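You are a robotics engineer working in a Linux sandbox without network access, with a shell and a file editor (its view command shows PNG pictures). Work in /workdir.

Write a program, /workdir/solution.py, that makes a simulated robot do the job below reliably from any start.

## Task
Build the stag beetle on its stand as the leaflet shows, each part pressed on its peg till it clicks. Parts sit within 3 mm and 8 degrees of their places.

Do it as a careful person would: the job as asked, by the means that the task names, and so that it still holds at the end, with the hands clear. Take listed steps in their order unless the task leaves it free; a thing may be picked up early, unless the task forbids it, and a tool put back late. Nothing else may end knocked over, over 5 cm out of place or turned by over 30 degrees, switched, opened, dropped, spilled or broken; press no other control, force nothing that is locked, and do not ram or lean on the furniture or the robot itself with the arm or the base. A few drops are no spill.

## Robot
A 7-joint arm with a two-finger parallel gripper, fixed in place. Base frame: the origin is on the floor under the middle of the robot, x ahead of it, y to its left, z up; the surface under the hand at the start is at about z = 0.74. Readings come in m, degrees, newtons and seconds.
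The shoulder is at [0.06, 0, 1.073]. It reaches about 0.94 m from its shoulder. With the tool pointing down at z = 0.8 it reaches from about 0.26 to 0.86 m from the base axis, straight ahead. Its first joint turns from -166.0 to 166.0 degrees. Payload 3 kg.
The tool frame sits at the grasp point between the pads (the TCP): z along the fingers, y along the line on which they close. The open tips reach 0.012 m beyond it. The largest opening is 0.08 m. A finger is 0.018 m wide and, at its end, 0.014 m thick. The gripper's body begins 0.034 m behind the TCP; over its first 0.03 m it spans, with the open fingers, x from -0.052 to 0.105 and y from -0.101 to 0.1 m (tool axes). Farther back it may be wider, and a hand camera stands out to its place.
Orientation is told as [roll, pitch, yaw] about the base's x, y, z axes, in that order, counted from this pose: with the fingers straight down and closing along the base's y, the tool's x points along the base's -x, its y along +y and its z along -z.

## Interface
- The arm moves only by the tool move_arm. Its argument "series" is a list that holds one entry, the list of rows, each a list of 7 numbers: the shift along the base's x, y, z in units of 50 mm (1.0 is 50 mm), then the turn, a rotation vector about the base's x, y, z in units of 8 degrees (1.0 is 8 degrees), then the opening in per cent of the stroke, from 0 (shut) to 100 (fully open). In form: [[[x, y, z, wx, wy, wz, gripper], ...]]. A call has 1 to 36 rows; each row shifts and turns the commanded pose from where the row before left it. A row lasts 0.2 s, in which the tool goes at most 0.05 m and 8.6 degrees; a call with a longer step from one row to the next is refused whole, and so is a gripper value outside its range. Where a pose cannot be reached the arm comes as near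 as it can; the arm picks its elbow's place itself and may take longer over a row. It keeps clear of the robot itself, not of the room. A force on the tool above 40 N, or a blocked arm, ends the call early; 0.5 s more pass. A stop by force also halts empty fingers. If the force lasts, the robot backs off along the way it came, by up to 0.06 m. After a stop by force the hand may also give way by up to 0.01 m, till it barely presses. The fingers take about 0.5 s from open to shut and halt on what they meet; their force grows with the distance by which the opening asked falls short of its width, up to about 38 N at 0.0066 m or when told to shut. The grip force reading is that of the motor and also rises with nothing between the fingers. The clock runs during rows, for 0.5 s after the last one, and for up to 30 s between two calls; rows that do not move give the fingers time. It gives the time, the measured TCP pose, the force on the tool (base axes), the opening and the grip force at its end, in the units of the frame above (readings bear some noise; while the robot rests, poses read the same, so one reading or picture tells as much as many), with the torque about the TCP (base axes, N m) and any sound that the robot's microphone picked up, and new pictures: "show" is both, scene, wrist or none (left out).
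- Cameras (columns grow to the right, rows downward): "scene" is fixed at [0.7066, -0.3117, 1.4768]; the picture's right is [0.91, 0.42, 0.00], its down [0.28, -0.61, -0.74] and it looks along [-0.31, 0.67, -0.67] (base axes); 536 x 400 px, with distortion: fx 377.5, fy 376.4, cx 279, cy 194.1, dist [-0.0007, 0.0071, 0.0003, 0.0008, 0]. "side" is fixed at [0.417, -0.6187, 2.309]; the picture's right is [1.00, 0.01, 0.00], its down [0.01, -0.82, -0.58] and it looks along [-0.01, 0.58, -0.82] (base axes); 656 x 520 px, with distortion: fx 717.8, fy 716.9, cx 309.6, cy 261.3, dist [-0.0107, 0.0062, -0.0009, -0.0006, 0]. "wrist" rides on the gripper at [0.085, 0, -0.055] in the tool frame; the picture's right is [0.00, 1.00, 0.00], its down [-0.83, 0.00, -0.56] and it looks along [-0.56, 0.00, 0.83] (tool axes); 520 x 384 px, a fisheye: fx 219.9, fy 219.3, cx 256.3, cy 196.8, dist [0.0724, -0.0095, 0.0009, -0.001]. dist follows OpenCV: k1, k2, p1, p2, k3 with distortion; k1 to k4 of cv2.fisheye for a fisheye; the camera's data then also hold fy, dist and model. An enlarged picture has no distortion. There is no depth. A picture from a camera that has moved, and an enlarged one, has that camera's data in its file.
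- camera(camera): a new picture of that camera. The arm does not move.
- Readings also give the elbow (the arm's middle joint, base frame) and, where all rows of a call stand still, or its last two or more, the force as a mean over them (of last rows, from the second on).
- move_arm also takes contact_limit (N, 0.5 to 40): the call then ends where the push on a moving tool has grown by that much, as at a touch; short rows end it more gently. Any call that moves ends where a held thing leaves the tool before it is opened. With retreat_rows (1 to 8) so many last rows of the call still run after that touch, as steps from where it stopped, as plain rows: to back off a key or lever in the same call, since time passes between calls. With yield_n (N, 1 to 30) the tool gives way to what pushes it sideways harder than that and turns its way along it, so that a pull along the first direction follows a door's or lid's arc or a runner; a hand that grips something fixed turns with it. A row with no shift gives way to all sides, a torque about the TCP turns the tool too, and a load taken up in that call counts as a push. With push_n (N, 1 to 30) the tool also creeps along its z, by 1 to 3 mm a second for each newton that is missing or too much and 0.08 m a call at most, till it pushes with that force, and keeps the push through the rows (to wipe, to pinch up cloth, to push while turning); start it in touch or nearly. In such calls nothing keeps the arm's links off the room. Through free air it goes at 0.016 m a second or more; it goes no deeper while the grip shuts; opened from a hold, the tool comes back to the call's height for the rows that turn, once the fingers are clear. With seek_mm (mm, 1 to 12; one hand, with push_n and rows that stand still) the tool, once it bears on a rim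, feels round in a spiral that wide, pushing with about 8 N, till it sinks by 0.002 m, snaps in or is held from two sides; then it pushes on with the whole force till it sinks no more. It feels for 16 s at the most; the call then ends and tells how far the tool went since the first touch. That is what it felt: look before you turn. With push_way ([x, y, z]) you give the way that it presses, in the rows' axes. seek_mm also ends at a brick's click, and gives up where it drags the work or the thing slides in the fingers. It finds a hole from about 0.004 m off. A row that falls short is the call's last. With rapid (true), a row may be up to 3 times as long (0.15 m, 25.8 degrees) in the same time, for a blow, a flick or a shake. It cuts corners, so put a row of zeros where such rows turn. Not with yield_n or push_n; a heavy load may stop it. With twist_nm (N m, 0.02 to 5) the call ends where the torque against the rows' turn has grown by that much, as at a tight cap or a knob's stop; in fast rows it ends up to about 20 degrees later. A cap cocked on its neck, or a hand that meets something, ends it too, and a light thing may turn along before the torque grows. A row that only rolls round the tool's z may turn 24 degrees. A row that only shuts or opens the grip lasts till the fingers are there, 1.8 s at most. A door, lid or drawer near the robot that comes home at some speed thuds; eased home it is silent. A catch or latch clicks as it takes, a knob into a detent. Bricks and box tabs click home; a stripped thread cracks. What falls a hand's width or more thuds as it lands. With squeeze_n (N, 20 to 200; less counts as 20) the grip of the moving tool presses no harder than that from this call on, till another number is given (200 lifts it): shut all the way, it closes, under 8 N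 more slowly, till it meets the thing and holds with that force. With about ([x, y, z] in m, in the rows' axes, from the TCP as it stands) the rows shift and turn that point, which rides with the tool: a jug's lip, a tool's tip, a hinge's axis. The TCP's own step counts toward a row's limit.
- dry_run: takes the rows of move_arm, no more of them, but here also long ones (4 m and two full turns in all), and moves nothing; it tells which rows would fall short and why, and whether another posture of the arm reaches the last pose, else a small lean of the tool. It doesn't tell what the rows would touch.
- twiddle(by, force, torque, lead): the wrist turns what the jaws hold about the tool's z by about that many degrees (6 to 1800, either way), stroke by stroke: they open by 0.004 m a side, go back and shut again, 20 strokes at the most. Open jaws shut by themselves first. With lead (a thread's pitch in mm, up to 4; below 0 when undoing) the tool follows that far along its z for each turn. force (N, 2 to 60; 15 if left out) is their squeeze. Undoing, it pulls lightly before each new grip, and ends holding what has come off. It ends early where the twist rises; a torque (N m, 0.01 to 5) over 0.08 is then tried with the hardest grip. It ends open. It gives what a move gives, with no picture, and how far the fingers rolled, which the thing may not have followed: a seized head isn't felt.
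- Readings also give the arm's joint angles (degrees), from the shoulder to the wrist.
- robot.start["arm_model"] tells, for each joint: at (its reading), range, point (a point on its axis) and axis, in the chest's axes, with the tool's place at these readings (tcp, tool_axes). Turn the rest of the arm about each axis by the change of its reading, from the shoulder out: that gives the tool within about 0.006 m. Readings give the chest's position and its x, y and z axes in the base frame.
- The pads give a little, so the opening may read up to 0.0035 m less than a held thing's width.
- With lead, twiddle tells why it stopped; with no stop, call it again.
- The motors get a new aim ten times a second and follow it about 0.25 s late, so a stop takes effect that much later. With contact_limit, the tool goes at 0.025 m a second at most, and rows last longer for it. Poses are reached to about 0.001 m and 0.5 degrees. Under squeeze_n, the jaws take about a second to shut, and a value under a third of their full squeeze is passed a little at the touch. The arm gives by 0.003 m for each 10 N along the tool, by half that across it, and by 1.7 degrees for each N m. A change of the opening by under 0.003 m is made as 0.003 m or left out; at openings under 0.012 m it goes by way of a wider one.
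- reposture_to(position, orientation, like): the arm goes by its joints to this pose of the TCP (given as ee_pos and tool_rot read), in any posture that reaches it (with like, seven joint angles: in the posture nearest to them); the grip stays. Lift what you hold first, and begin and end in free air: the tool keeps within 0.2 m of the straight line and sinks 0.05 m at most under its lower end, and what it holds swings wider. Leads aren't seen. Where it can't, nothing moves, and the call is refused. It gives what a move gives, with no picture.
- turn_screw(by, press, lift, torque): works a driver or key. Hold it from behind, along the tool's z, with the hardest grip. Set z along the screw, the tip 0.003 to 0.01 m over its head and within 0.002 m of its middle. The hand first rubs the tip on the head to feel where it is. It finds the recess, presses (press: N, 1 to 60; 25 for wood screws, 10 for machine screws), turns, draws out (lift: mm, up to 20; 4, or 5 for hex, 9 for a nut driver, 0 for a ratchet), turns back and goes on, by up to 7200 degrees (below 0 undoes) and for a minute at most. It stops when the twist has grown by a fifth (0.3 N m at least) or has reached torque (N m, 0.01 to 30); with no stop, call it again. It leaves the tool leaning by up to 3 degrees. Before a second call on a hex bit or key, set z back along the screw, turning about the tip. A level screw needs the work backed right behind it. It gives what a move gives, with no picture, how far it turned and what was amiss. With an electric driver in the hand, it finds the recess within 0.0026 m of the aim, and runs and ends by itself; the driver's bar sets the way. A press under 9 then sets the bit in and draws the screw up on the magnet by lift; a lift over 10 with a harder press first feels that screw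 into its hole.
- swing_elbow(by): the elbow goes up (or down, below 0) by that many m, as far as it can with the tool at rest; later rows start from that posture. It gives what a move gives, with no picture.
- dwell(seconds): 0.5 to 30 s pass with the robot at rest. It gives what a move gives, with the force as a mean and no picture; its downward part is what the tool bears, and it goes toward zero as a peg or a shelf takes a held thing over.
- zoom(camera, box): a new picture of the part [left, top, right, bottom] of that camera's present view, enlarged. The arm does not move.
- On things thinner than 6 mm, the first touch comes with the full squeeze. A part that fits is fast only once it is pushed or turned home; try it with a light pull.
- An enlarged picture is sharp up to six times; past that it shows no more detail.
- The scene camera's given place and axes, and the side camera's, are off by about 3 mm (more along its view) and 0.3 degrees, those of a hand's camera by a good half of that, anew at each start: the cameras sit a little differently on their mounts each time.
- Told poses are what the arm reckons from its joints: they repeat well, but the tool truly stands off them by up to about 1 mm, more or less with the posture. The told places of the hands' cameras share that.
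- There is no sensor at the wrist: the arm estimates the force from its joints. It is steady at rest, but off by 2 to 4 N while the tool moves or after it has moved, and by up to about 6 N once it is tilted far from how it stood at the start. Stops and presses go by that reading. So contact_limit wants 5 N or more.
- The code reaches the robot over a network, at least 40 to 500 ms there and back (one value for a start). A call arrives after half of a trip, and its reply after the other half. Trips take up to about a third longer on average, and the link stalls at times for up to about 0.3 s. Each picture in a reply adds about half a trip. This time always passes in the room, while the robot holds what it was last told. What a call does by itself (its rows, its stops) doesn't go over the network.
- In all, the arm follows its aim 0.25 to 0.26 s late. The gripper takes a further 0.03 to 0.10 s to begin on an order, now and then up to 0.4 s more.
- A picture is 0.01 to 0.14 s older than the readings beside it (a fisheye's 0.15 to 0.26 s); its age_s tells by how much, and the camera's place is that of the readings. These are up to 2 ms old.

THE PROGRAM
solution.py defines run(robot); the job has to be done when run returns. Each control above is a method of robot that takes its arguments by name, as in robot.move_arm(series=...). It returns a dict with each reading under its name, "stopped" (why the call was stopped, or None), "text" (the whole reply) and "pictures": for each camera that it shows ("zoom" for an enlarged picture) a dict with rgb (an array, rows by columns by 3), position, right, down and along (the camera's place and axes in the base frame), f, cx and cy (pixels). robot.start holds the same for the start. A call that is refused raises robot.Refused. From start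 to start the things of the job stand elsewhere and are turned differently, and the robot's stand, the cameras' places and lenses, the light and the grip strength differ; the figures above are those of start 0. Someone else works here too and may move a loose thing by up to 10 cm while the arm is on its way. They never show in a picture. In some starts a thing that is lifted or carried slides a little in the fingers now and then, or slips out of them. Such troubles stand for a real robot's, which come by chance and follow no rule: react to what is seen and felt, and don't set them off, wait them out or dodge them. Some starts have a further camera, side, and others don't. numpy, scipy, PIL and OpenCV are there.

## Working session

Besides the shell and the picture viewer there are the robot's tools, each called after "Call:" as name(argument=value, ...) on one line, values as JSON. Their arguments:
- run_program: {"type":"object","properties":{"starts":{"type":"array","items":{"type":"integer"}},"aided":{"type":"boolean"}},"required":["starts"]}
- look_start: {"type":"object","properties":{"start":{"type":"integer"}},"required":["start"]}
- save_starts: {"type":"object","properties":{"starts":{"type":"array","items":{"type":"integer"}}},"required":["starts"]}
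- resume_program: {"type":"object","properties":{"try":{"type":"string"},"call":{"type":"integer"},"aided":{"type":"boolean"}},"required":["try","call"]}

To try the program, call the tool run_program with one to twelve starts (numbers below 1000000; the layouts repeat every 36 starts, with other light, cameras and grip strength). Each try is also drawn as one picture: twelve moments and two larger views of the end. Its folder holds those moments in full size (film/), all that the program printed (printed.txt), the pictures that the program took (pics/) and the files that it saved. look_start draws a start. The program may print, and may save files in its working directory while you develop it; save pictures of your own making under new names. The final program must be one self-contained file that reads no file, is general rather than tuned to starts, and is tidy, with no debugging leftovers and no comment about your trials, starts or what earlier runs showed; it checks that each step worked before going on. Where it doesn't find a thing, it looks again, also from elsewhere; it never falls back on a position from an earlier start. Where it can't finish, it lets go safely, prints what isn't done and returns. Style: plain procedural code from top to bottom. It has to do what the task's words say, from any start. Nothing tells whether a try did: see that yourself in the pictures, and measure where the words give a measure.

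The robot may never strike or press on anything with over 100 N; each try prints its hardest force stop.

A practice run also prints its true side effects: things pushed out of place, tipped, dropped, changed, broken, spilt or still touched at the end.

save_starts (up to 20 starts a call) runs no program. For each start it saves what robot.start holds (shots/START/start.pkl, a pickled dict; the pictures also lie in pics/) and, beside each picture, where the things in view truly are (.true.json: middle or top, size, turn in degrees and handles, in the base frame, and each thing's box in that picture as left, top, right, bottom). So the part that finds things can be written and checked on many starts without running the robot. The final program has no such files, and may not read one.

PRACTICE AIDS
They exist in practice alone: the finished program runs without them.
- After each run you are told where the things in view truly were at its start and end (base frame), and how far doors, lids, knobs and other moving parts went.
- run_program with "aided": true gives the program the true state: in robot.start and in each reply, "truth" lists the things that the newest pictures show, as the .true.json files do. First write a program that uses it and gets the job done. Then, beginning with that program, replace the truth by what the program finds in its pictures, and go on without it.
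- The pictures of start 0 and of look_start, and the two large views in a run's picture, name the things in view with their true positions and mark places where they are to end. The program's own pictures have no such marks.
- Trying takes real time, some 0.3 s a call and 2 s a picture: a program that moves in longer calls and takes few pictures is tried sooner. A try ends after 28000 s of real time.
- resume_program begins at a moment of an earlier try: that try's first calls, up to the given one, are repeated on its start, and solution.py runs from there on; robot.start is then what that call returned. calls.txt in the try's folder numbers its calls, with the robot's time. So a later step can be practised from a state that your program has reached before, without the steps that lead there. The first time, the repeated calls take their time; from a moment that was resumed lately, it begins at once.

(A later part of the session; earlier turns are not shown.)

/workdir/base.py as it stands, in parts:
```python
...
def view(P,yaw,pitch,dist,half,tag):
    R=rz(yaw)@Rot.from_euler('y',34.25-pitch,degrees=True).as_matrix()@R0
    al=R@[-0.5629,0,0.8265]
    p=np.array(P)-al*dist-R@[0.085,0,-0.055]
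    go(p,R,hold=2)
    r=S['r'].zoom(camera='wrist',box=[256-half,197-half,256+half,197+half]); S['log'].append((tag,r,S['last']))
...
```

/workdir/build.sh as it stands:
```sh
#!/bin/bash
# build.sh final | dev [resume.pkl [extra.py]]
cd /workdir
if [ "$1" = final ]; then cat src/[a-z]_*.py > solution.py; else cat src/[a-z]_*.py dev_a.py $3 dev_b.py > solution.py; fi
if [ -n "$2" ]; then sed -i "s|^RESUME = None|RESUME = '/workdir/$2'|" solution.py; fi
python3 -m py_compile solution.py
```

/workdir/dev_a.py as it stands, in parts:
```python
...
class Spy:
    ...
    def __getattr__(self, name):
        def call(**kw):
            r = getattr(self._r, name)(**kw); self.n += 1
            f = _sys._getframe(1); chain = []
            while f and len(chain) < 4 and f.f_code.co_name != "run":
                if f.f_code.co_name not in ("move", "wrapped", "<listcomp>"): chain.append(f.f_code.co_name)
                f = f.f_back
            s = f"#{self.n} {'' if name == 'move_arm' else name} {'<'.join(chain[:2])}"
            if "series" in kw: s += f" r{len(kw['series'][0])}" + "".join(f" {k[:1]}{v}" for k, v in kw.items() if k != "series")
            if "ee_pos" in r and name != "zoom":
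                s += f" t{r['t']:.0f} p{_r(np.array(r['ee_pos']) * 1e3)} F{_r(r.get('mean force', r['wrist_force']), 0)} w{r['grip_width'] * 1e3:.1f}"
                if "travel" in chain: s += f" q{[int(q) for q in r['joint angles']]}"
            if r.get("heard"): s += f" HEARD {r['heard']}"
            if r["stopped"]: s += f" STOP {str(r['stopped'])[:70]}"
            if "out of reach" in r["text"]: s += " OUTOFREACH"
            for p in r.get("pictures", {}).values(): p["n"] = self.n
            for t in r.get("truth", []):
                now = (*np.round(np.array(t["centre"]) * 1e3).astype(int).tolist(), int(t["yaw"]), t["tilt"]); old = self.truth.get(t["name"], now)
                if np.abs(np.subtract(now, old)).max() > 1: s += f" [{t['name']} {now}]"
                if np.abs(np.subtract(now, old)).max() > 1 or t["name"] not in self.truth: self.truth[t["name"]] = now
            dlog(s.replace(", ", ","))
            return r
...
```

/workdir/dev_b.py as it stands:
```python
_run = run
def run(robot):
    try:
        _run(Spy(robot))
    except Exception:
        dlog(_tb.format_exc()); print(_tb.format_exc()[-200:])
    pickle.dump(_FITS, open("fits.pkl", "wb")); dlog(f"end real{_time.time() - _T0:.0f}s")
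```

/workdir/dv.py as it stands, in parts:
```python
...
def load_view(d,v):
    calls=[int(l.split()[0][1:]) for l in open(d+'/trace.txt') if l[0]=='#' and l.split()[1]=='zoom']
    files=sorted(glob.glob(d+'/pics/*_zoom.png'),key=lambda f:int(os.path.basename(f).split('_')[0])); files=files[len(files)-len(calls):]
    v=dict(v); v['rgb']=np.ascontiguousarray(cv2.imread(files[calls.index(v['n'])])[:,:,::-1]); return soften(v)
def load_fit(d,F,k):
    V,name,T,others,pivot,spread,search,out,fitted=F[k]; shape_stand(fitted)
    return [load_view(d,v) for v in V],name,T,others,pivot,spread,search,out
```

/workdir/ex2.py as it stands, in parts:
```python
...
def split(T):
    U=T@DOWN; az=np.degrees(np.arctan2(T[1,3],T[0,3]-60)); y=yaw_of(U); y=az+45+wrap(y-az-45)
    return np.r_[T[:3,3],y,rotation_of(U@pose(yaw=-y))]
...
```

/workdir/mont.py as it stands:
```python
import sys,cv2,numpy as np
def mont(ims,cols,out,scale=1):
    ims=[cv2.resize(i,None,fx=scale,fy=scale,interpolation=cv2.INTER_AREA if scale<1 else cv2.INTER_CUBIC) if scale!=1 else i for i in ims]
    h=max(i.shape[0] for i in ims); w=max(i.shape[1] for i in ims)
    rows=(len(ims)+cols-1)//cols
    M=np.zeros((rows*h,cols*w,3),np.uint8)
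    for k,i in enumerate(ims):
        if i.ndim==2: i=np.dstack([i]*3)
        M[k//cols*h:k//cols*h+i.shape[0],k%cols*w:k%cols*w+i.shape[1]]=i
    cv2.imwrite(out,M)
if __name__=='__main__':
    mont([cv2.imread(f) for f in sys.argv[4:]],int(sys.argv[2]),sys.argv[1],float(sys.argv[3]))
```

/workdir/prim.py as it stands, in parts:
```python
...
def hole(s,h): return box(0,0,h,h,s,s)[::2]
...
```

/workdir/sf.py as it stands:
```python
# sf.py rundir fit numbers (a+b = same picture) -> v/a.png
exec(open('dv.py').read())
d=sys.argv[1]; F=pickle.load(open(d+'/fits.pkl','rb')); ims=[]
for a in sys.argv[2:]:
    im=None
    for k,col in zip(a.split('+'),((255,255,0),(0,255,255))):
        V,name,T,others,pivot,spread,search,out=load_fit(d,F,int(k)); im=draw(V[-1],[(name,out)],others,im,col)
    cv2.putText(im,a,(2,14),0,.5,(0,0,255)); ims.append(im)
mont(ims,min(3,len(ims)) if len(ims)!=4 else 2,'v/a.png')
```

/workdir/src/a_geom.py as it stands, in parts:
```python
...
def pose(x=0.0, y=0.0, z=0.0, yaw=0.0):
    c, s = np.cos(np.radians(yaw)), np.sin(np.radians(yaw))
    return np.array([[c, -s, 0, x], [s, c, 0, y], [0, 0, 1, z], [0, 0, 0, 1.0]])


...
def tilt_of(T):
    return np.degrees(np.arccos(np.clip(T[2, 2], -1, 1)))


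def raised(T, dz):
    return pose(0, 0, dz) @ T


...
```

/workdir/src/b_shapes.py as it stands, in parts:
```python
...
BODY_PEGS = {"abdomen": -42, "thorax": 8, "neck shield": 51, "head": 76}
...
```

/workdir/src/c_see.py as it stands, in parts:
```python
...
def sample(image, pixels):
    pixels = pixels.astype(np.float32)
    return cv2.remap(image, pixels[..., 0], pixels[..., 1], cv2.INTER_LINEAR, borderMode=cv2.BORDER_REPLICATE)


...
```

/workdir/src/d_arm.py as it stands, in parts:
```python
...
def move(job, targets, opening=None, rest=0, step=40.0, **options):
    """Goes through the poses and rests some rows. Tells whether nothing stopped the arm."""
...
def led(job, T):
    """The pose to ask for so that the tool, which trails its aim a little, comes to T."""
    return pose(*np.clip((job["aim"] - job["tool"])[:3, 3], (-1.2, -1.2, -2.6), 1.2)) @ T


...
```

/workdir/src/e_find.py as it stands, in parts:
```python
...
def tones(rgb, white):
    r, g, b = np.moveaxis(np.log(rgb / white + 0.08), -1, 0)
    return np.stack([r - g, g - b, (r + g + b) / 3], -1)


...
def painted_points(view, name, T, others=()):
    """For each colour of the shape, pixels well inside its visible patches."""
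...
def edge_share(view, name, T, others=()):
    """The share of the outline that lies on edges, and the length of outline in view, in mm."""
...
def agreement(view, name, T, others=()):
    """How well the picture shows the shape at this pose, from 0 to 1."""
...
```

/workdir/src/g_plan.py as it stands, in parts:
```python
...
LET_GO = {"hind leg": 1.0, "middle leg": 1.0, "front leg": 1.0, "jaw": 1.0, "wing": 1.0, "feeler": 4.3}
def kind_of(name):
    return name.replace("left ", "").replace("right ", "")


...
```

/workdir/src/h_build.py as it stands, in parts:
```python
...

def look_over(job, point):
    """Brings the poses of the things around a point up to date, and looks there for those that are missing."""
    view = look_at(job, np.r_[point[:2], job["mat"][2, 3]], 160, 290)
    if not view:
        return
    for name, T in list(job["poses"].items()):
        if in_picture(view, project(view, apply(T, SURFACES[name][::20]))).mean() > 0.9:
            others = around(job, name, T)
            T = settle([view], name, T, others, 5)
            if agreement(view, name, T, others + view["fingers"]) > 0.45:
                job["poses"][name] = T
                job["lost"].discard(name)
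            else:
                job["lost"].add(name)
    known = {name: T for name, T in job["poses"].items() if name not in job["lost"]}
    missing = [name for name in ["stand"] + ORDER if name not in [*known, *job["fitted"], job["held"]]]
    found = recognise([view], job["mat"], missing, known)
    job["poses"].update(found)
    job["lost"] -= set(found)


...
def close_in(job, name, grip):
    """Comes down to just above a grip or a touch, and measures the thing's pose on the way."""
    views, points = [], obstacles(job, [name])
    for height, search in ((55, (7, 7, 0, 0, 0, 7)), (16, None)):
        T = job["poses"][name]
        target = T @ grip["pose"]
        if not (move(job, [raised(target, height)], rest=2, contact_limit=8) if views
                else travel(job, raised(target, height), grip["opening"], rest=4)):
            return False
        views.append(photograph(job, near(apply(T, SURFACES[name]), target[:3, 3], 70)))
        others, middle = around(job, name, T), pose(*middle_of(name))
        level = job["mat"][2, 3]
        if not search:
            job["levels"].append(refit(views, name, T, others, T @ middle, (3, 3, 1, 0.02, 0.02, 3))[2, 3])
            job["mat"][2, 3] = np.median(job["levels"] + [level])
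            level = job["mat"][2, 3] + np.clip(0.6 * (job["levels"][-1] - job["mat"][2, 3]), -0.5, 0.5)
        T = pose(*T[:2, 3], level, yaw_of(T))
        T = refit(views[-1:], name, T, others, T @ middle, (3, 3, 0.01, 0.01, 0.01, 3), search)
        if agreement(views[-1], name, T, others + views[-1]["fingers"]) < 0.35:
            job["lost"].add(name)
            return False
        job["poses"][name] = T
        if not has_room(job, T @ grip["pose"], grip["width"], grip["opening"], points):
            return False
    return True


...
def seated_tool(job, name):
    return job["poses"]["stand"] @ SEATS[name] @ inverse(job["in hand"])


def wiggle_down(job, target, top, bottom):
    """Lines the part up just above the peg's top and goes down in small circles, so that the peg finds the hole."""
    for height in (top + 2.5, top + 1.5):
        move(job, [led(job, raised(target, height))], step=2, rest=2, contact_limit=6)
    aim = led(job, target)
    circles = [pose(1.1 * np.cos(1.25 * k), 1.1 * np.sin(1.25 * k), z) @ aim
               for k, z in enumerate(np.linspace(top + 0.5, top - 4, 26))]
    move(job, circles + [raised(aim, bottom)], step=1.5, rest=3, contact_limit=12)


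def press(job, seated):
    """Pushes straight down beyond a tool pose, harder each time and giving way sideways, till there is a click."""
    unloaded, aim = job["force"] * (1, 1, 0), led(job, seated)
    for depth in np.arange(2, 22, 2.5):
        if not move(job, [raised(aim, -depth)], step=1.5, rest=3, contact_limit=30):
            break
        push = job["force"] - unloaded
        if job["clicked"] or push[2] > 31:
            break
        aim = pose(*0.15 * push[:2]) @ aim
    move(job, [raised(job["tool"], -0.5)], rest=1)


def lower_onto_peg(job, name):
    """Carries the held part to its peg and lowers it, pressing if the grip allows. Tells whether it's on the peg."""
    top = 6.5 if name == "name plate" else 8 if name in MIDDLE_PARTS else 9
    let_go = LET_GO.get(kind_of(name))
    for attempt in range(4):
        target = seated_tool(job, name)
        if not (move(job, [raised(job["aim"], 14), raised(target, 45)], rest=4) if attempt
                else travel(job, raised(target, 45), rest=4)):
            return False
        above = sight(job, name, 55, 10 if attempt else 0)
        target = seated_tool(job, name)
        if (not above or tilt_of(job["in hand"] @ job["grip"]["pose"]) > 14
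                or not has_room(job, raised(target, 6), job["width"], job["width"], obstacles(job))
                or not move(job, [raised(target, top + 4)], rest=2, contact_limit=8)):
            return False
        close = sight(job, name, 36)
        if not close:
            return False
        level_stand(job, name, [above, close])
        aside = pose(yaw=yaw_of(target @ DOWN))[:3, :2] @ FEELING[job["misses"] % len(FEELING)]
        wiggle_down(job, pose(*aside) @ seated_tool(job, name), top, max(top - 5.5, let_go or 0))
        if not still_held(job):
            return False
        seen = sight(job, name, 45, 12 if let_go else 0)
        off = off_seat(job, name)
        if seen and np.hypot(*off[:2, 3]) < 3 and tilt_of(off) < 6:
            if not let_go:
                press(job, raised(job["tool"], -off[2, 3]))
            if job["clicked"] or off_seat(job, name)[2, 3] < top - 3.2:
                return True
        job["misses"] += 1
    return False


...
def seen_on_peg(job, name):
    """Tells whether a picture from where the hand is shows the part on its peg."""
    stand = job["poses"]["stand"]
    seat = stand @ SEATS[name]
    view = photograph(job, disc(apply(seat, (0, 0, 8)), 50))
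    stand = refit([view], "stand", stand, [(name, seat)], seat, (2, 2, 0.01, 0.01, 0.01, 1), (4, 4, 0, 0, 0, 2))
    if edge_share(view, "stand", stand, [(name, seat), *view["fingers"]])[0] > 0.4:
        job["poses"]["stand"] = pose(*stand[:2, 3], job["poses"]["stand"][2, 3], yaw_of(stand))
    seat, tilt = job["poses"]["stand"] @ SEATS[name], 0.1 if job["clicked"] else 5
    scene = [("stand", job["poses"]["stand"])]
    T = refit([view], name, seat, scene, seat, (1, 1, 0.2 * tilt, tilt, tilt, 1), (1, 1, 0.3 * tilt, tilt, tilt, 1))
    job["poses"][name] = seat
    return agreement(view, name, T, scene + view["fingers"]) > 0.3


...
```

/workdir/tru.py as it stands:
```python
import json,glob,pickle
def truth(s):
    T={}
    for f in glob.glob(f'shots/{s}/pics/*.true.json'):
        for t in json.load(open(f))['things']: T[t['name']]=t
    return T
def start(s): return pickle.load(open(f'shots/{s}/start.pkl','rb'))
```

View /workdir/runs/029_start0/film.png

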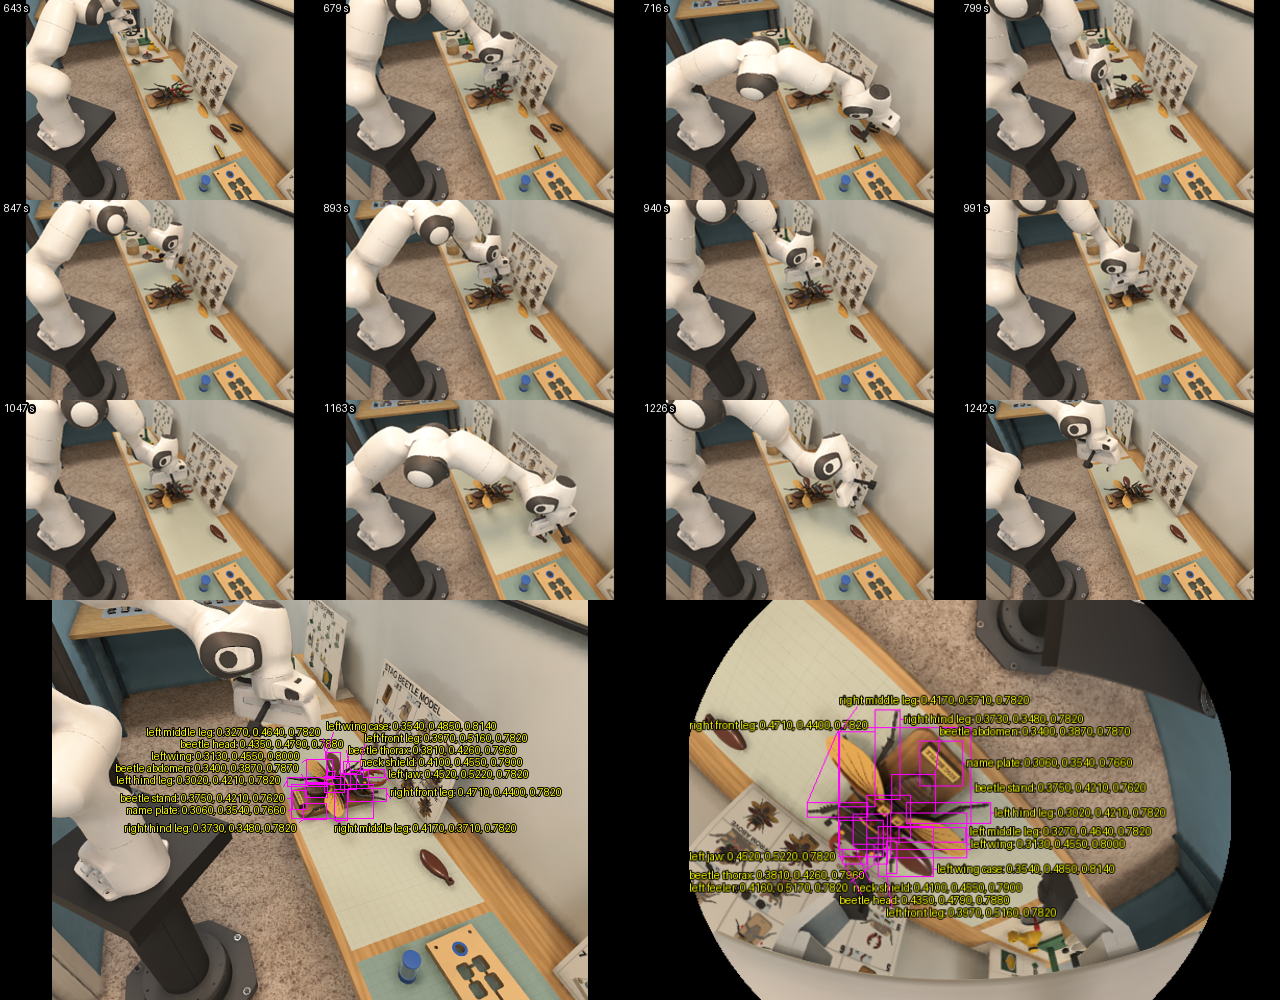

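```bash
cd /workdir && cat > t19.py <<'E'
exec(open('dv.py').read())
d=sys.argv[1]; F=pickle.load(open(d+'/fits.pkl','rb'))
for k in map(int,sys.argv[2:]):
    V,name,T,others,pivot,spread,search,out=load_fit(d,F,k); v=V[-1]; o=others+v['fingers']
    print(k,name,'share %.2f agree %.2f'%(edge_share(v,name,out,o)[0],agreement(v,name,out,o)),v['white'].round(),{str(c):np.median(tones(sample(v['rgb'],p[None]),v['white'])[0],0).round(2).tolist() for c,p in painted_points(v,name,out,o).items()})
E
python3 t19.py runs/029_start0 0 60 107 109 95; python3 sf.py runs/029_start0 0 60 109
```

```text
0 head share 0.39 agree 0.28 [186. 184. 158.] {'amber': [0.04, -0.02, -0.31], 'black': [0.09, -0.02, -0.98]}
60 left wing share 0.68 agree 0.34 [150. 148. 127.] {'amber': [0.14, 0.1, -0.11], 'rust': [0.3, 0.2, -0.7]}
107 right wing case share 0.85 agree 0.61 [161. 159. 137.] {'rust': [0.25, 0.03, -0.72]}
109 right wing case share 0.71 agree 0.31 [142. 140. 120.] {'rust': [0.16, -0.02, -0.51]}
95 left wing case share 0.86 agree 0.40 [150. 148. 127.] {'rust': [0.22, 0.02, -0.75]}
```

View /workdir/v/a.png

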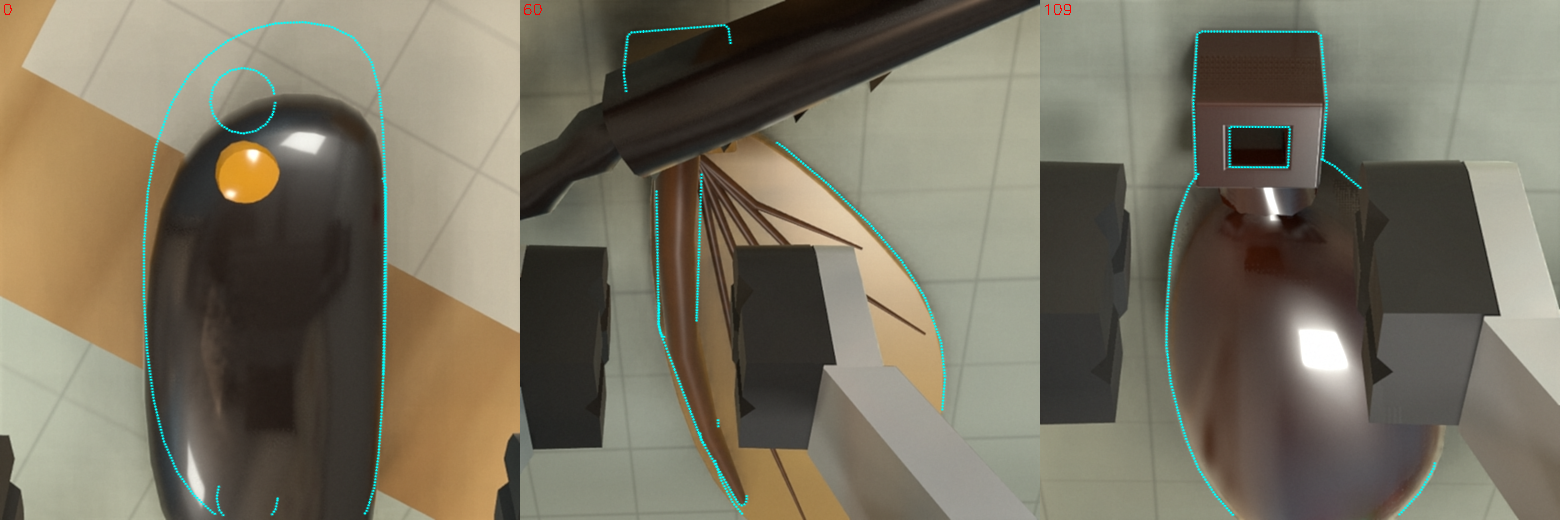

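```bash
cd /workdir && python3 tr.py runs/029_start0 386 414 -f | cut -c1-170 | grep -v "fit.*stand\|levels"; python3 - <<'E'
p='/workdir/src/h_build.py'; s=open(p).read()
s=s.replace('''        if agreement(views[-1], name, T, others + views[-1]["fingers"]) < 0.35:''','''        if not shows(views[-1], name, T, others):''')
s=s.replace('''    return agreement(view, name, T, scene + view["fingers"]) > 0.3''','''    return shows(view, name, T, scene)''')
s=s.replace('''def look_over(job, point):''','''def shows(view, name, T, others):
    """Whether a close picture shows the thing at this pose. Gloss may hide its colours."""
    scene = [*others, *view["fingers"]]
    return edge_share(view, name, T, scene)[0] > 0.52 or agreement(view, name, T, scene) > 0.38


def look_over(job, point):''')
open(p,'w').write(s)
E
./build.sh dev
```

```text
#386  take_hold<pick_up r1 t727 p[763.4,345.9,769.0] F[1.0,-1.0,1.0] w59.2
#387  rise<pick_up r1 t728 p[763.9,346.0,798.8] F[2.0,-0.0,-1.0] w59.2 [neck shield (763,347,784,-4,0)]
#388  travel<lower_onto_peg r17 t732 p[406.8,454.9,848.6] F[2.0,-1.0,-0.0] w59.2 q[53,21,-1,133,-10,9,18] [neck shield (407,456,833,-46,0)]
    fit20 neck shield [-0.02,0.57,0.0] [-0.0,0.0,0.1] share 0.80
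    sight True rel[-2.6,-0.1,43.8][-0.2,0.0,0.1] grip[0.0,-0.0,0.2][-0.2,0.2,0.3]
#390  lower_onto_peg<set_in_place r3 c8 t736 p[407.3,454.4,816.2] F[2.0,-2.0,0.0] w59.2 [neck shield (407,455,801,-46,0)]
    fit22 neck shield [-0.18,0.1,0.0] [-0.0,0.0,-0.1] share 0.86
    sight True rel[-2.0,-1.0,11.5][-0.2,-0.0,0.2] grip[-0.1,0.1,0.2][-0.2,0.2,0.2]
#392  wiggle_down<lower_onto_peg r4 c6 t738 p[408.3,454.2,815.9] F[1.0,-2.0,2.0] w59.2
#393  wiggle_down<lower_onto_peg r3 c6 t740 p[408.4,454.1,815.9] F[0.0,-1.0,6.0] w59.2
#394  wiggle_down<lower_onto_peg r32 c12 t742 p[409.0,454.8,815.9] F[1.0,-3.0,2.0] w59.2 CONTACT9 [neck shield (409,455,801,-46,0)]
    fit26 neck shield [-0.24,-0.18,0.0] [-0.0,0.0,0.0] share 0.86
    sight True rel[-1.1,0.8,11.3][0.3,0.3,0.2] grip[-0.4,-0.1,0.2][-0.2,0.2,0.2]
#396  press<lower_onto_peg r12 c30 t746 p[410.2,454.9,813.5] F[-1.0,-9.0,23.0] w59.5 [neck shield (410,455,800,-45,4)]
#397  press<lower_onto_peg r5 c30 t748 p[410.2,455.0,813.5] F[1.0,-8.0,27.0] w59.5
#398  press<lower_onto_peg r5 c30 t749 p[410.3,455.1,813.4] F[-1.0,-7.0,31.0] w59.5
#399  press<lower_onto_peg r5 c30 t751 p[410.4,455.1,813.1] F[0.0,-5.0,35.0] w59.5
#400  press<lower_onto_peg r2 t752 p[410.4,455.1,813.1] F[2.0,-2.0,2.0] w59.5
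#401  lower_onto_peg<set_in_place r6 t754 p[409.6,453.5,849.3] F[3.0,-1.0,1.0] w59.5 [neck shield (409,454,836,-45,4)]
    fit28 neck shield [-1.24,0.52,-0.0] [-0.0,5.1,1.5] share 0.57
    fit29 neck shield [-0.14,0.46,-1.88] [-0.5,0.3,1.5] share 0.70
    sight True rel[-0.7,1.1,46.5][-0.2,1.2,-1.0] grip[-0.5,0.3,-1.6][-0.7,0.5,1.7]
#403  lower_onto_peg<set_in_place r3 c8 t757 p[409.0,452.9,814.4] F[2.0,-0.0,0.0] w59.5 [neck shield (409,453,801,-44,3)]
    fit31 neck shield [-0.98,-0.65,-0.0] [-0.0,0.0,1.4] share 0.77
    sight True rel[0.5,-0.1,11.9][-0.0,0.4,-1.4] grip[-1.5,-0.4,-1.6][-0.7,0.5,3.1]
#405  wiggle_down<lower_onto_peg r3 c6 t760 p[408.9,452.9,813.0] F[2.0,-1.0,-0.0] w59.5
#406  wiggle_down<lower_onto_peg r3 c6 t761 p[408.7,453.8,811.8] F[2.0,-1.0,-1.0] w59.5 [neck shield (409,454,799,-43,2)]
#407  wiggle_down<lower_onto_peg r31 c12 t768 p[409.8,454.2,807.8] F[5.0,3.0,4.0] w59.5 [neck shield (410,454,795,-43,4)]
    fit35 neck shield [1.67,-0.43,0.0] [0.0,-0.0,-0.1] share 0.91
    sight True rel[0.7,-0.0,4.8][0.3,0.0,-0.1] grip[0.1,-0.8,-1.6][-0.7,0.5,3.0]
#409  press<lower_onto_peg r8 c30 t771 p[409.7,454.0,807.7] F[-0.0,-3.0,20.0] w59.5
#410  press<lower_onto_peg r5 c30 t773 p[409.7,454.1,805.6] F[2.0,-0.0,19.0] w59.5 [neck shield (410,454,793,-44,5)]
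#411  press<lower_onto_peg r5 c30 t774 p[409.7,454.1,805.5] F[3.0,1.0,23.0] w59.5
#412  press<lower_onto_peg r5 c30 t776 p[410.1,454.6,801.7] F[5.0,4.0,20.0] w59.2 HEARD snap [neck shield (410,455,790,-44,0)]
#413  press<lower_onto_peg r2 t777 p[410.2,454.7,801.7] F[1.0,1.0,4.0] w59.2
#414  rise<set_in_place r1 t778 p[410.5,453.6,800.7] F[2.0,-0.0,1.0] w70.1
```

```bash
cd /workdir && python3 - <<'E'
p='/workdir/src/h_build.py'; s=open(p).read()
a=s.index('def wiggle_down'); b=s.index('def press(job')
s=s[:a]+'''def wiggle_down(job, target, clear, top, bottom):
    """Lines the part up at a clear height and goes down in small circles, so that the peg's top finds the hole."""
    for height in (clear + 1, clear, clear - 0.3):
        move(job, [led(job, raised(target, height))], step=2, rest=2, contact_limit=6)
        if height == clear and np.hypot(*(job["tool"] - target)[:2, 3]) < 0.5:
            break
    aim = led(job, target)
    circles = [pose(1.1 * np.cos(1.25 * k), 1.1 * np.sin(1.25 * k), z) @ aim
               for k, z in enumerate(np.linspace(top + 0.5, top - 4, 24))]
    move(job, [raised(aim, top + 1), *circles, raised(aim, bottom)], step=1.5, rest=3, contact_limit=12)


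'''+s[b:]
s=s.replace('''    let_go = LET_GO.get(kind_of(name))
''','''    clear, let_go = 12.7 if name in BODY_PEGS else top + 1.5, LET_GO.get(kind_of(name))
''').replace('raised(target, top + 4)], rest=2','raised(target, clear + 2.5)], rest=2').replace('''seated_tool(job, name), top, max(''','''seated_tool(job, name), clear, top, max(''')
s=s.replace('''if seen and np.hypot(*off[:2, 3]) < 3 and tilt_of(off) < 6:''','''if seen and np.hypot(*off[:2, 3]) < 3 and off[2, 3] < top + 0.5 and tilt_of(off) < 6:''')
open(p,'w').write(s)
E
./build.sh dev
```

```text
(no output)
```

Call:
run_program(starts=[1,2,3,4], aided=true)

```text
start 1: the program ran to its end; ended at 817 s after 460 calls; force stops 0; side effects: none; picture: runs/030_start1/film.png
truly, at the start (base frame, m): beetle stand middle [0.554, 0.075, 0.762], turned -87.0 degrees; beetle abdomen middle [0.54, -0.321, 0.751], turned 115.0 degrees; beetle thorax middle [0.717, 0.478, 0.759], turned 34.0 degrees; neck shield middle [0.759, -0.225, 0.754], turned 147.0 degrees; beetle head middle [0.46, 0.542, 0.752], turned -69.0 degrees; name plate middle [0.456, -0.36, 0.747], turned 2.0 degrees; left front leg middle [0.579, 0.221, 0.746], turned -86.0 degrees; left middle leg middle [0.45, 0.27, 0.746], turned -73.0 degrees; left hind leg middle [0.437, 0.243, 0.746], turned -121.0 degrees; left jaw middle [0.498, 0.438, 0.746], turned -9.0 degrees; left feeler middle [0.617, 0.398, 0.746], turned -82.0 degrees; left wing middle [0.675, 0.224, 0.745], turned -92.0 degrees; left wing case middle [0.733, 0.384, 0.748], turned -7.0 degrees; right front leg middle [0.568, -0.043, 0.746], turned -90.0 degrees; right middle leg middle [0.447, -0.174, 0.746], turned -96.0 degrees; right hind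 leg middle [0.445, -0.086, 0.746], turned -54.0 degrees
truly, at the end (base frame, m): beetle stand middle [0.546, 0.075, 0.762], turned -88.0 degrees; beetle abdomen middle [0.497, 0.074, 0.787], turned -88.0 degrees; beetle thorax middle [0.553, 0.076, 0.796], turned -88.0 degrees; neck shield middle [0.759, -0.225, 0.754], turned 147.0 degrees; beetle head middle [0.63, 0.078, 0.788], turned -89.0 degrees; name plate middle [0.456, -0.36, 0.747], turned 2.0 degrees; left front leg middle [0.626, 0.131, 0.782], turned -88.0 degrees; left middle leg middle [0.538, 0.14, 0.782], turned -87.0 degrees; left hind leg middle [0.492, 0.124, 0.782], turned -88.0 degrees; left jaw middle [0.671, 0.1, 0.782], turned -88.0 degrees; left feeler middle [0.641, 0.119, 0.782], turned -88.0 degrees; left wing middle [0.675, 0.224, 0.745], turned -92.0 degrees; left wing case middle [0.733, 0.384, 0.748], turned -7.0 degrees; right front leg middle [0.629, 0.025, 0.782], turned -88.0 degrees; right middle leg middle [0.543, 0.011, 0.782], turned -89.0 degrees; right hind leg middle [0.495, 0.023, 0.782], turned -88.0 degrees
Not fitted: neck shield, name plate, left wing, right wing, left wing case, right wing case

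start 2: the program ran to its end; ended at 565 s after 292 calls; force stops 0; side effects: none; picture: runs/030_start2/film.png
truly, at the start (base frame, m): beetle stand middle [0.375, 0.403, 0.762], turned -47.0 degrees; beetle abdomen middle [0.762, 0.341, 0.751], turned 32.0 degrees; beetle thorax middle [0.039, 0.637, 0.759], turned -122.0 degrees; neck shield middle [0.58, 0.237, 0.754], turned 9.0 degrees; beetle head middle [0.145, 0.733, 0.752], turned -178.0 degrees; name plate middle [0.704, 0.189, 0.747], turned 122.0 degrees; left front leg middle [0.327, 0.549, 0.746], turned -29.0 degrees; left middle leg middle [0.143, 0.552, 0.746], turned -40.0 degrees; left hind leg middle [0.233, 0.452, 0.746], turned -75.0 degrees; left jaw middle [0.257, 0.616, 0.746], turned -56.0 degrees; left feeler middle [0.216, 0.683, 0.746], turned -35.0 degrees; left wing middle [0.4, 0.609, 0.745], turned -47.0 degrees; left wing case middle [0.263, 0.798, 0.748], turned 76.0 degrees; right front leg middle [0.56, 0.36, 0.746], turned -44.0 degrees; right middle leg middle [0.512, 0.144, 0.746], turned -137.0 degrees; right hind leg middle [0.441, 0.26, 0.746], turned -9.0 degrees
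truly, at the end (base frame, m): beetle stand middle [0.374, 0.403, 0.762], turned -47.0 degrees; beetle abdomen middle [0.762, 0.341, 0.751], turned 32.0 degrees; beetle thorax middle [0.039, 0.637, 0.759], turned -122.0 degrees; neck shield middle [0.58, 0.237, 0.754], turned 9.0 degrees; beetle head middle [0.145, 0.733, 0.752], turned -178.0 degrees; name plate middle [0.704, 0.189, 0.747], turned 122.0 degrees; left front leg middle [0.397, 0.498, 0.782], turned -47.0 degrees; left middle leg middle [0.326, 0.447, 0.782], turned -46.0 degrees; left hind leg middle [0.301, 0.403, 0.782], turned -46.0 degrees; left jaw middle [0.453, 0.503, 0.782], turned -49.0 degrees; left feeler middle [0.216, 0.683, 0.746], turned -35.0 degrees; left wing middle [0.4, 0.609, 0.745], turned -47.0 degrees; left wing case middle [0.263, 0.798, 0.748], turned 76.0 degrees; right front leg middle [0.47, 0.42, 0.782], turned -47.0 degrees; right middle leg middle [0.415, 0.352, 0.782], turned -47.0 degrees; right hind leg middle [0.371, 0.33, 0.782], turned -47.0 degrees
Not fitted: right jaw, left feeler, right feeler, thorax, abdomen, head, neck shield, name plate, left wing, right wing, left wing case, right wing case

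start 3: the program ran to its end; ended at 1238 s after 589 calls; force stops 0; side effects: none; picture: runs/030_start3/film.png
truly, at the start (base frame, m): beetle stand middle [0.33, 0.394, 0.762], turned -45.0 degrees; beetle abdomen middle [0.606, 0.102, 0.751], turned 141.0 degrees; beetle thorax middle [0.134, 0.815, 0.759], turned 28.0 degrees; neck shield middle [0.729, 0.207, 0.754], turned -65.0 degrees; beetle head middle [0.048, 0.659, 0.752], turned 167.0 degrees; name plate middle [0.576, -0.001, 0.747], turned 119.0 degrees; left front leg middle [0.28, 0.509, 0.746], turned -37.0 degrees; left middle leg middle [0.103, 0.486, 0.746], turned -47.0 degrees; left hind leg middle [0.192, 0.422, 0.746], turned 136.0 degrees; left jaw middle [0.271, 0.615, 0.746], turned -38.0 degrees; left feeler middle [0.167, 0.53, 0.746], turned -63.0 degrees; left wing middle [0.38, 0.584, 0.745], turned -46.0 degrees; left wing case middle [0.219, 0.739, 0.748], turned -152.0 degrees; right front leg middle [0.479, 0.344, 0.746], turned -54.0 degrees; right middle leg middle [0.47, 0.185, 0.746], turned -33.0 degrees; right hind leg middle [0.401, 0.223, 0.746], turned -9.0 degrees
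truly, at the end (base frame, m): beetle stand middle [0.334, 0.389, 0.762], turned -45.0 degrees; beetle abdomen middle [0.3, 0.355, 0.787], turned -45.0 degrees; beetle thorax middle [0.34, 0.394, 0.796], turned -45.0 degrees; neck shield middle [0.369, 0.424, 0.79], turned -45.0 degrees; beetle head middle [0.393, 0.449, 0.788], turned -44.0 degrees; name plate middle [0.267, 0.32, 0.766], turned -45.0 degrees; left front leg middle [0.354, 0.485, 0.782], turned -45.0 degrees; left middle leg middle [0.285, 0.431, 0.782], turned -45.0 degrees; left hind leg middle [0.261, 0.387, 0.782], turned -44.0 degrees; left jaw middle [0.409, 0.493, 0.782], turned -45.0 degrees; left feeler middle [0.373, 0.486, 0.782], turned -45.0 degrees; left wing middle [0.272, 0.421, 0.8], turned -45.0 degrees; left wing case middle [0.311, 0.452, 0.814], turned -44.0 degrees; right front leg middle [0.43, 0.41, 0.782], turned -44.0 degrees; right middle leg middle [0.378, 0.34, 0.782], turned -44.0 degrees; right hind leg middle [0.334, 0.316, 0.782], turned -44.0 degrees
The beetle is built.

start 4: the program ran to its end; ended at 1313 s after 615 calls; force stops 1, the hardest at 40 N; side effects: none; picture: runs/030_start4/film.png
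truly, at the start (base frame, m): beetle stand middle [0.384, 0.334, 0.762], turned -49.0 degrees; beetle abdomen middle [0.671, -0.004, 0.751], turned -39.0 degrees; beetle thorax middle [0.062, 0.618, 0.759], turned -111.0 degrees; neck shield middle [0.725, 0.094, 0.754], turned 110.0 degrees; beetle head middle [0.12, 0.658, 0.752], turned 135.0 degrees; name plate middle [0.631, 0.06, 0.747], turned -116.0 degrees; left front leg middle [0.332, 0.466, 0.746], turned -44.0 degrees; left middle leg middle [0.172, 0.492, 0.746], turned -58.0 degrees; left hind leg middle [0.234, 0.369, 0.746], turned -47.0 degrees; left jaw middle [0.258, 0.55, 0.746], turned -48.0 degrees; left feeler middle [0.223, 0.593, 0.746], turned -39.0 degrees; left wing middle [0.353, 0.581, 0.745], turned -52.0 degrees; left wing case middle [0.239, 0.734, 0.748], turned 88.0 degrees; right front leg middle [0.533, 0.265, 0.746], turned -44.0 degrees; right middle leg middle [0.73, 0.334, 0.746], turned -29.0 degrees; right hind leg middle [0.448, 0.178, 0.746], turned -12.0 degrees
truly, at the end (base frame, m): beetle stand middle [0.384, 0.334, 0.762], turned -48.0 degrees; beetle abdomen middle [0.347, 0.302, 0.787], turned -49.0 degrees; beetle thorax middle [0.389, 0.339, 0.796], turned -48.0 degrees; neck shield middle [0.42, 0.367, 0.79], turned -48.0 degrees; beetle head middle [0.446, 0.39, 0.788], turned -49.0 degrees; name plate middle [0.312, 0.27, 0.766], turned -48.0 degrees; left front leg middle [0.409, 0.428, 0.782], turned -48.0 degrees; left middle leg middle [0.337, 0.379, 0.782], turned -48.0 degrees; left hind leg middle [0.311, 0.336, 0.782], turned -47.0 degrees; left jaw middle [0.464, 0.433, 0.782], turned -48.0 degrees; left feeler middle [0.428, 0.428, 0.782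], turned -48.0 degrees; left wing middle [0.323, 0.37, 0.8], turned -48.0 degrees; left wing case middle [0.365, 0.399, 0.814], turned -48.0 degrees; right front leg middle [0.48, 0.348, 0.782], turned -49.0 degrees; right middle leg middle [0.422, 0.282, 0.782], turned -49.0 degrees; right hind leg middle [0.378, 0.261, 0.782], turned -49.0 degrees
The beetle is built.
```

```bash
cd /workdir && cat > tr.py <<'E'
# tr.py rundir [-a] | rundir from to [-f] : compact digest of a trace (only eventful parts unless -a)
import sys,re
d=sys.argv[1]; L=open(d+'/trace.txt').read().split('\n')
if len(sys.argv)>3:
    a,b=int(sys.argv[2]),int(sys.argv[3]); n=0
    for l in L:
        if l.startswith('#'): n=int(l.split()[0][1:])
        if a<=n<=b and ' zoom ' not in l and 'levels' not in l and ('-f' in sys.argv or not l.startswith('    fit')): print(re.sub(r'STOP stopped in row (\d+): the force on the tool changed by as much as was aske?',r'CONTACT\1',l).replace('.0,',',').replace('.0]',']').replace('beetle ','')[:200])
    sys.exit()
out=''; last=None
for l in L:
    if l.startswith('=='):
        name=l.split(' real')[0][3:]; lost=' lost'+l.split('lost')[1].split(' call')[0] if 'lost[]' not in l else ''
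        out+=('\n'+name+' #'+l.split('call')[-1]+':' if name!=last else ' |' + (l.split('call')[-1] if 'snap' not in out[-9:] and 'rel[' not in out[-26:] else ''))+lost; last=name
    elif l.startswith('survey') or l.startswith('end'): out+='\n'+l
    elif l.startswith('    sight'):
        m=re.match(r'    sight (\w+) rel\[(.*?)\]\[(.*?)\] grip\[(.*?)\]\[(.*?)\]',l); z=float(m[2].split(',')[2]); p=float(m[5].split(',')[1])
        if m[1]=='False': out+=' NOSIGHT'
        if z<9.5: out+=f' rel[{m[2]}]'+(f'p{p:.0f}' if abs(p)>5 else '')
    elif l.startswith('    '): pass
    elif l.startswith('  take_hold') or l.startswith('  drag'):
        m=re.match(r'  (\w+): (.*?) \((.*?)\) lean(\S+) cost(\S+)',l); out+=f" {m[1][:4]}({'' if m[2]==last else m[2]+' '}h{float(m[3].split(',')[2]):.0f} l{m[4]})"
    elif l.startswith('  look_over'): out+=' look'
    elif l.startswith('  '): out+=' '+l.strip()
    elif l.startswith('#'):
        n=l.split()[0]
        if 'HEARD' in l: out+=' '+l.split('HEARD ')[1].split(' STOP')[0].split(' [')[0]+(re.search(r'F\[.*?,.*?,(.*?)\.',l)[1] if ' F[' in l else '')
        if 'STOP' in l: out+=f' {n}:'+('contact' if 'changed by as much' in l else l.split('STOP ')[1][17:50])+'@'+l.split()[1].split('<')[0]
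        if 'OUTOFREACH' in l: out+=f' {n}:OUTOFREACH'
    elif l.strip(): out+='\n'+l
for l in out.split('\n'):
    if l and ('-a' in sys.argv or not re.fullmatch(r'[a-z ]+ #\d+:( drag\([^)]*\) relocate [a-z ]+ True \|\d+)? take\(h\S+ l\S+\) rel\[\S+\]( \|)? snap\d+( \|)?',l)): print(l[:900])
E
for s in 1 2 3 4; do echo "--- $s"; python3 tr.py runs/030_start$s; done
```

```text
--- 1
survey True [] table 740.54 corr [0.0, -2.1, -1.6] [-0.13, 0.09, 0.03]
left hind leg #30: take(stand h90 l0) take(h210 l0) rel[0.4,0.2,5.9]p6 rel[0.3,0.1,5.7]p12 rel[-0.5,-0.6,7.3]p18 LOWER FAILED |78 take(h210 l0) rel[0.8,0.3,6.6]p8 rel[0.7,0.1,4.4]p11 | snap24
right hind leg #114: take(h-30 l16) rel[-0.4,-0.2,4.7] #131:contact@set_in_place |133 snap23
left middle leg #142: take(h184 l0) rel[0.1,0.0,6.4]p8 rel[0.4,-0.2,3.8]p10 | snap22
right middle leg #178: take(right front leg h16 l0) relocate right front leg True |190 take(h-4 l0) rel[-0.3,-0.1,3.6] | snap21
right front leg #244: take(h16 l8) rel[-0.4,-0.3,4.5] #260:contact@set_in_place |262 snap19
thorax #379: take(h0 l-16) relocate thorax True |391 take(h90 l0) rel[-0.0,1.2,1.9] snap19 |
neck shield #458: relocate neck shield False
end real837s
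--- 2
survey True ['abdomen'] table 739.8 corr [-0.4, -1.6, -0.3] [-0.24, -0.09, -0.23]
right hind leg #57: take(h-30 l16) look HOLD FAILED |63 take(h-30 l16) rel[-0.0,-0.2,4.5] #80:contact@set_in_place |82 snap21
right middle leg #119: take(h176 l0) rel[-0.9,-0.3,3.6] #135:contact@set_in_place |137 snap23
right jaw #230: take(h238 l0) rel[-0.8,-0.5,5.5] | NOT SEEN ON PEG |262 NOT SEEN ON PEG |264 lost['right jaw'] look look look look look look look look look look look look look
end real542s
--- 3
survey True [] table 739.34 corr [-0.9, -0.1, -0.2] [-0.04, 0.12, -0.21]
right hind leg #56: take(h-30 l16) rel[-0.4,-0.1,4.7] #73:contact@set_in_place |75 snap26
left middle leg #84: take(h184 l0) rel[-0.5,0.0,6.6]p8 rel[-0.1,-0.2,3.9]p11 | snap22
right middle leg #119: take(h-4 l0) rel[-0.3,-0.2,4.1] #135:contact@set_in_place |137 snap26
right front leg #174: take(h16 l8) rel[-0.3,-0.3,4.0] #191:contact@set_in_place |193 snap23
right jaw #230: take(h58 l0) rel[-0.3,-0.4,4.9]p6 #247:contact@set_in_place |249 snap18
thorax #310: take(h90 l-16) #325:contact@wiggle_down #329:contact@lower_onto_peg LOWER FAILED |335 take(h90 l-16) rel[0.3,0.9,1.7] snap19 |
head #379: take(h0 l0) #387:: the held thing left the tool; t@travel TRAVEL FAILED LOWER FAILED |387 lost['head'] look take(h0 l0) rel[0.2,0.6,6.1] snap11 |
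left wing #456: drag(h1 l0) relocate left wing True |464 take(h175 l8) rel[0.0,0.2,2.7] #480:contact@set_in_place |482 snap22
left wing case #525: take(h180 l0) look HOLD FAILED |533 take(h180 l-8) rel[0.4,0.5,3.1] snap21 |
end real1265s
--- 4
survey True [] table 740.16 corr [1.2, -0.2, -1.7] [-0.1, 0.08, -0.11]
right hind leg #58: take(h-30 l16) rel[-0.4,-0.1,4.5]p13 #75:contact@set_in_place |77 snap26
left middle leg #86: take(h184 l0) rel[0.4,-0.1,5.3]p5 | snap22
right middle leg #113: drag(h3 l40) relocate right middle leg True |122 take(h-53 l40) #129: the held thing left the tool; th@rise relocate right middle leg True |129 lost['right middle leg'] look take(h127 l0) relocate right middle leg True |143 take(h-4 l0) rel[-0.3,-0.1,3.6] #159:contact@set_in_place |161 snap23
right jaw #254: take(h58 l0) #260: the force on the tool passed its@take_hold rel[-0.4,-0.6,3.0] | snap18
thorax #333: take(h270 l0) #341:: the held thing left the tool; t@travel TRAVEL FAILED LOWER FAILED |341 lost['thorax'] look drag(h0 l0) relocate thorax True |352 drag(h0 l0) relocate thorax True |360 take(h90 l0) rel[0.0,1.5,3.6] snap17 |
abdomen #382: take(h180 l16) relocate abdomen True |394 take(h90 l0) #409:contact@wiggle_down rel[1.0,0.9,9.2] rel[0.2,-0.9,2.4] snap19 |
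name plate #469: take(h90 l0) rel[-0.9,2.6,9.2] rel[0.8,0.8,1.0] snap14 |
left wing #491: drag(h0 l0) relocate left wing True |499 take(h175 l0) rel[0.6,-0.3,2.9] #516:contact@set_in_place |518 snap22
right wing #526: drag(h1 l0) relocate right wing True |534 take(h5 l8) rel[-0.1,0.2,2.9] #550:contact@set_in_place |552 snap18
end real1299s
```

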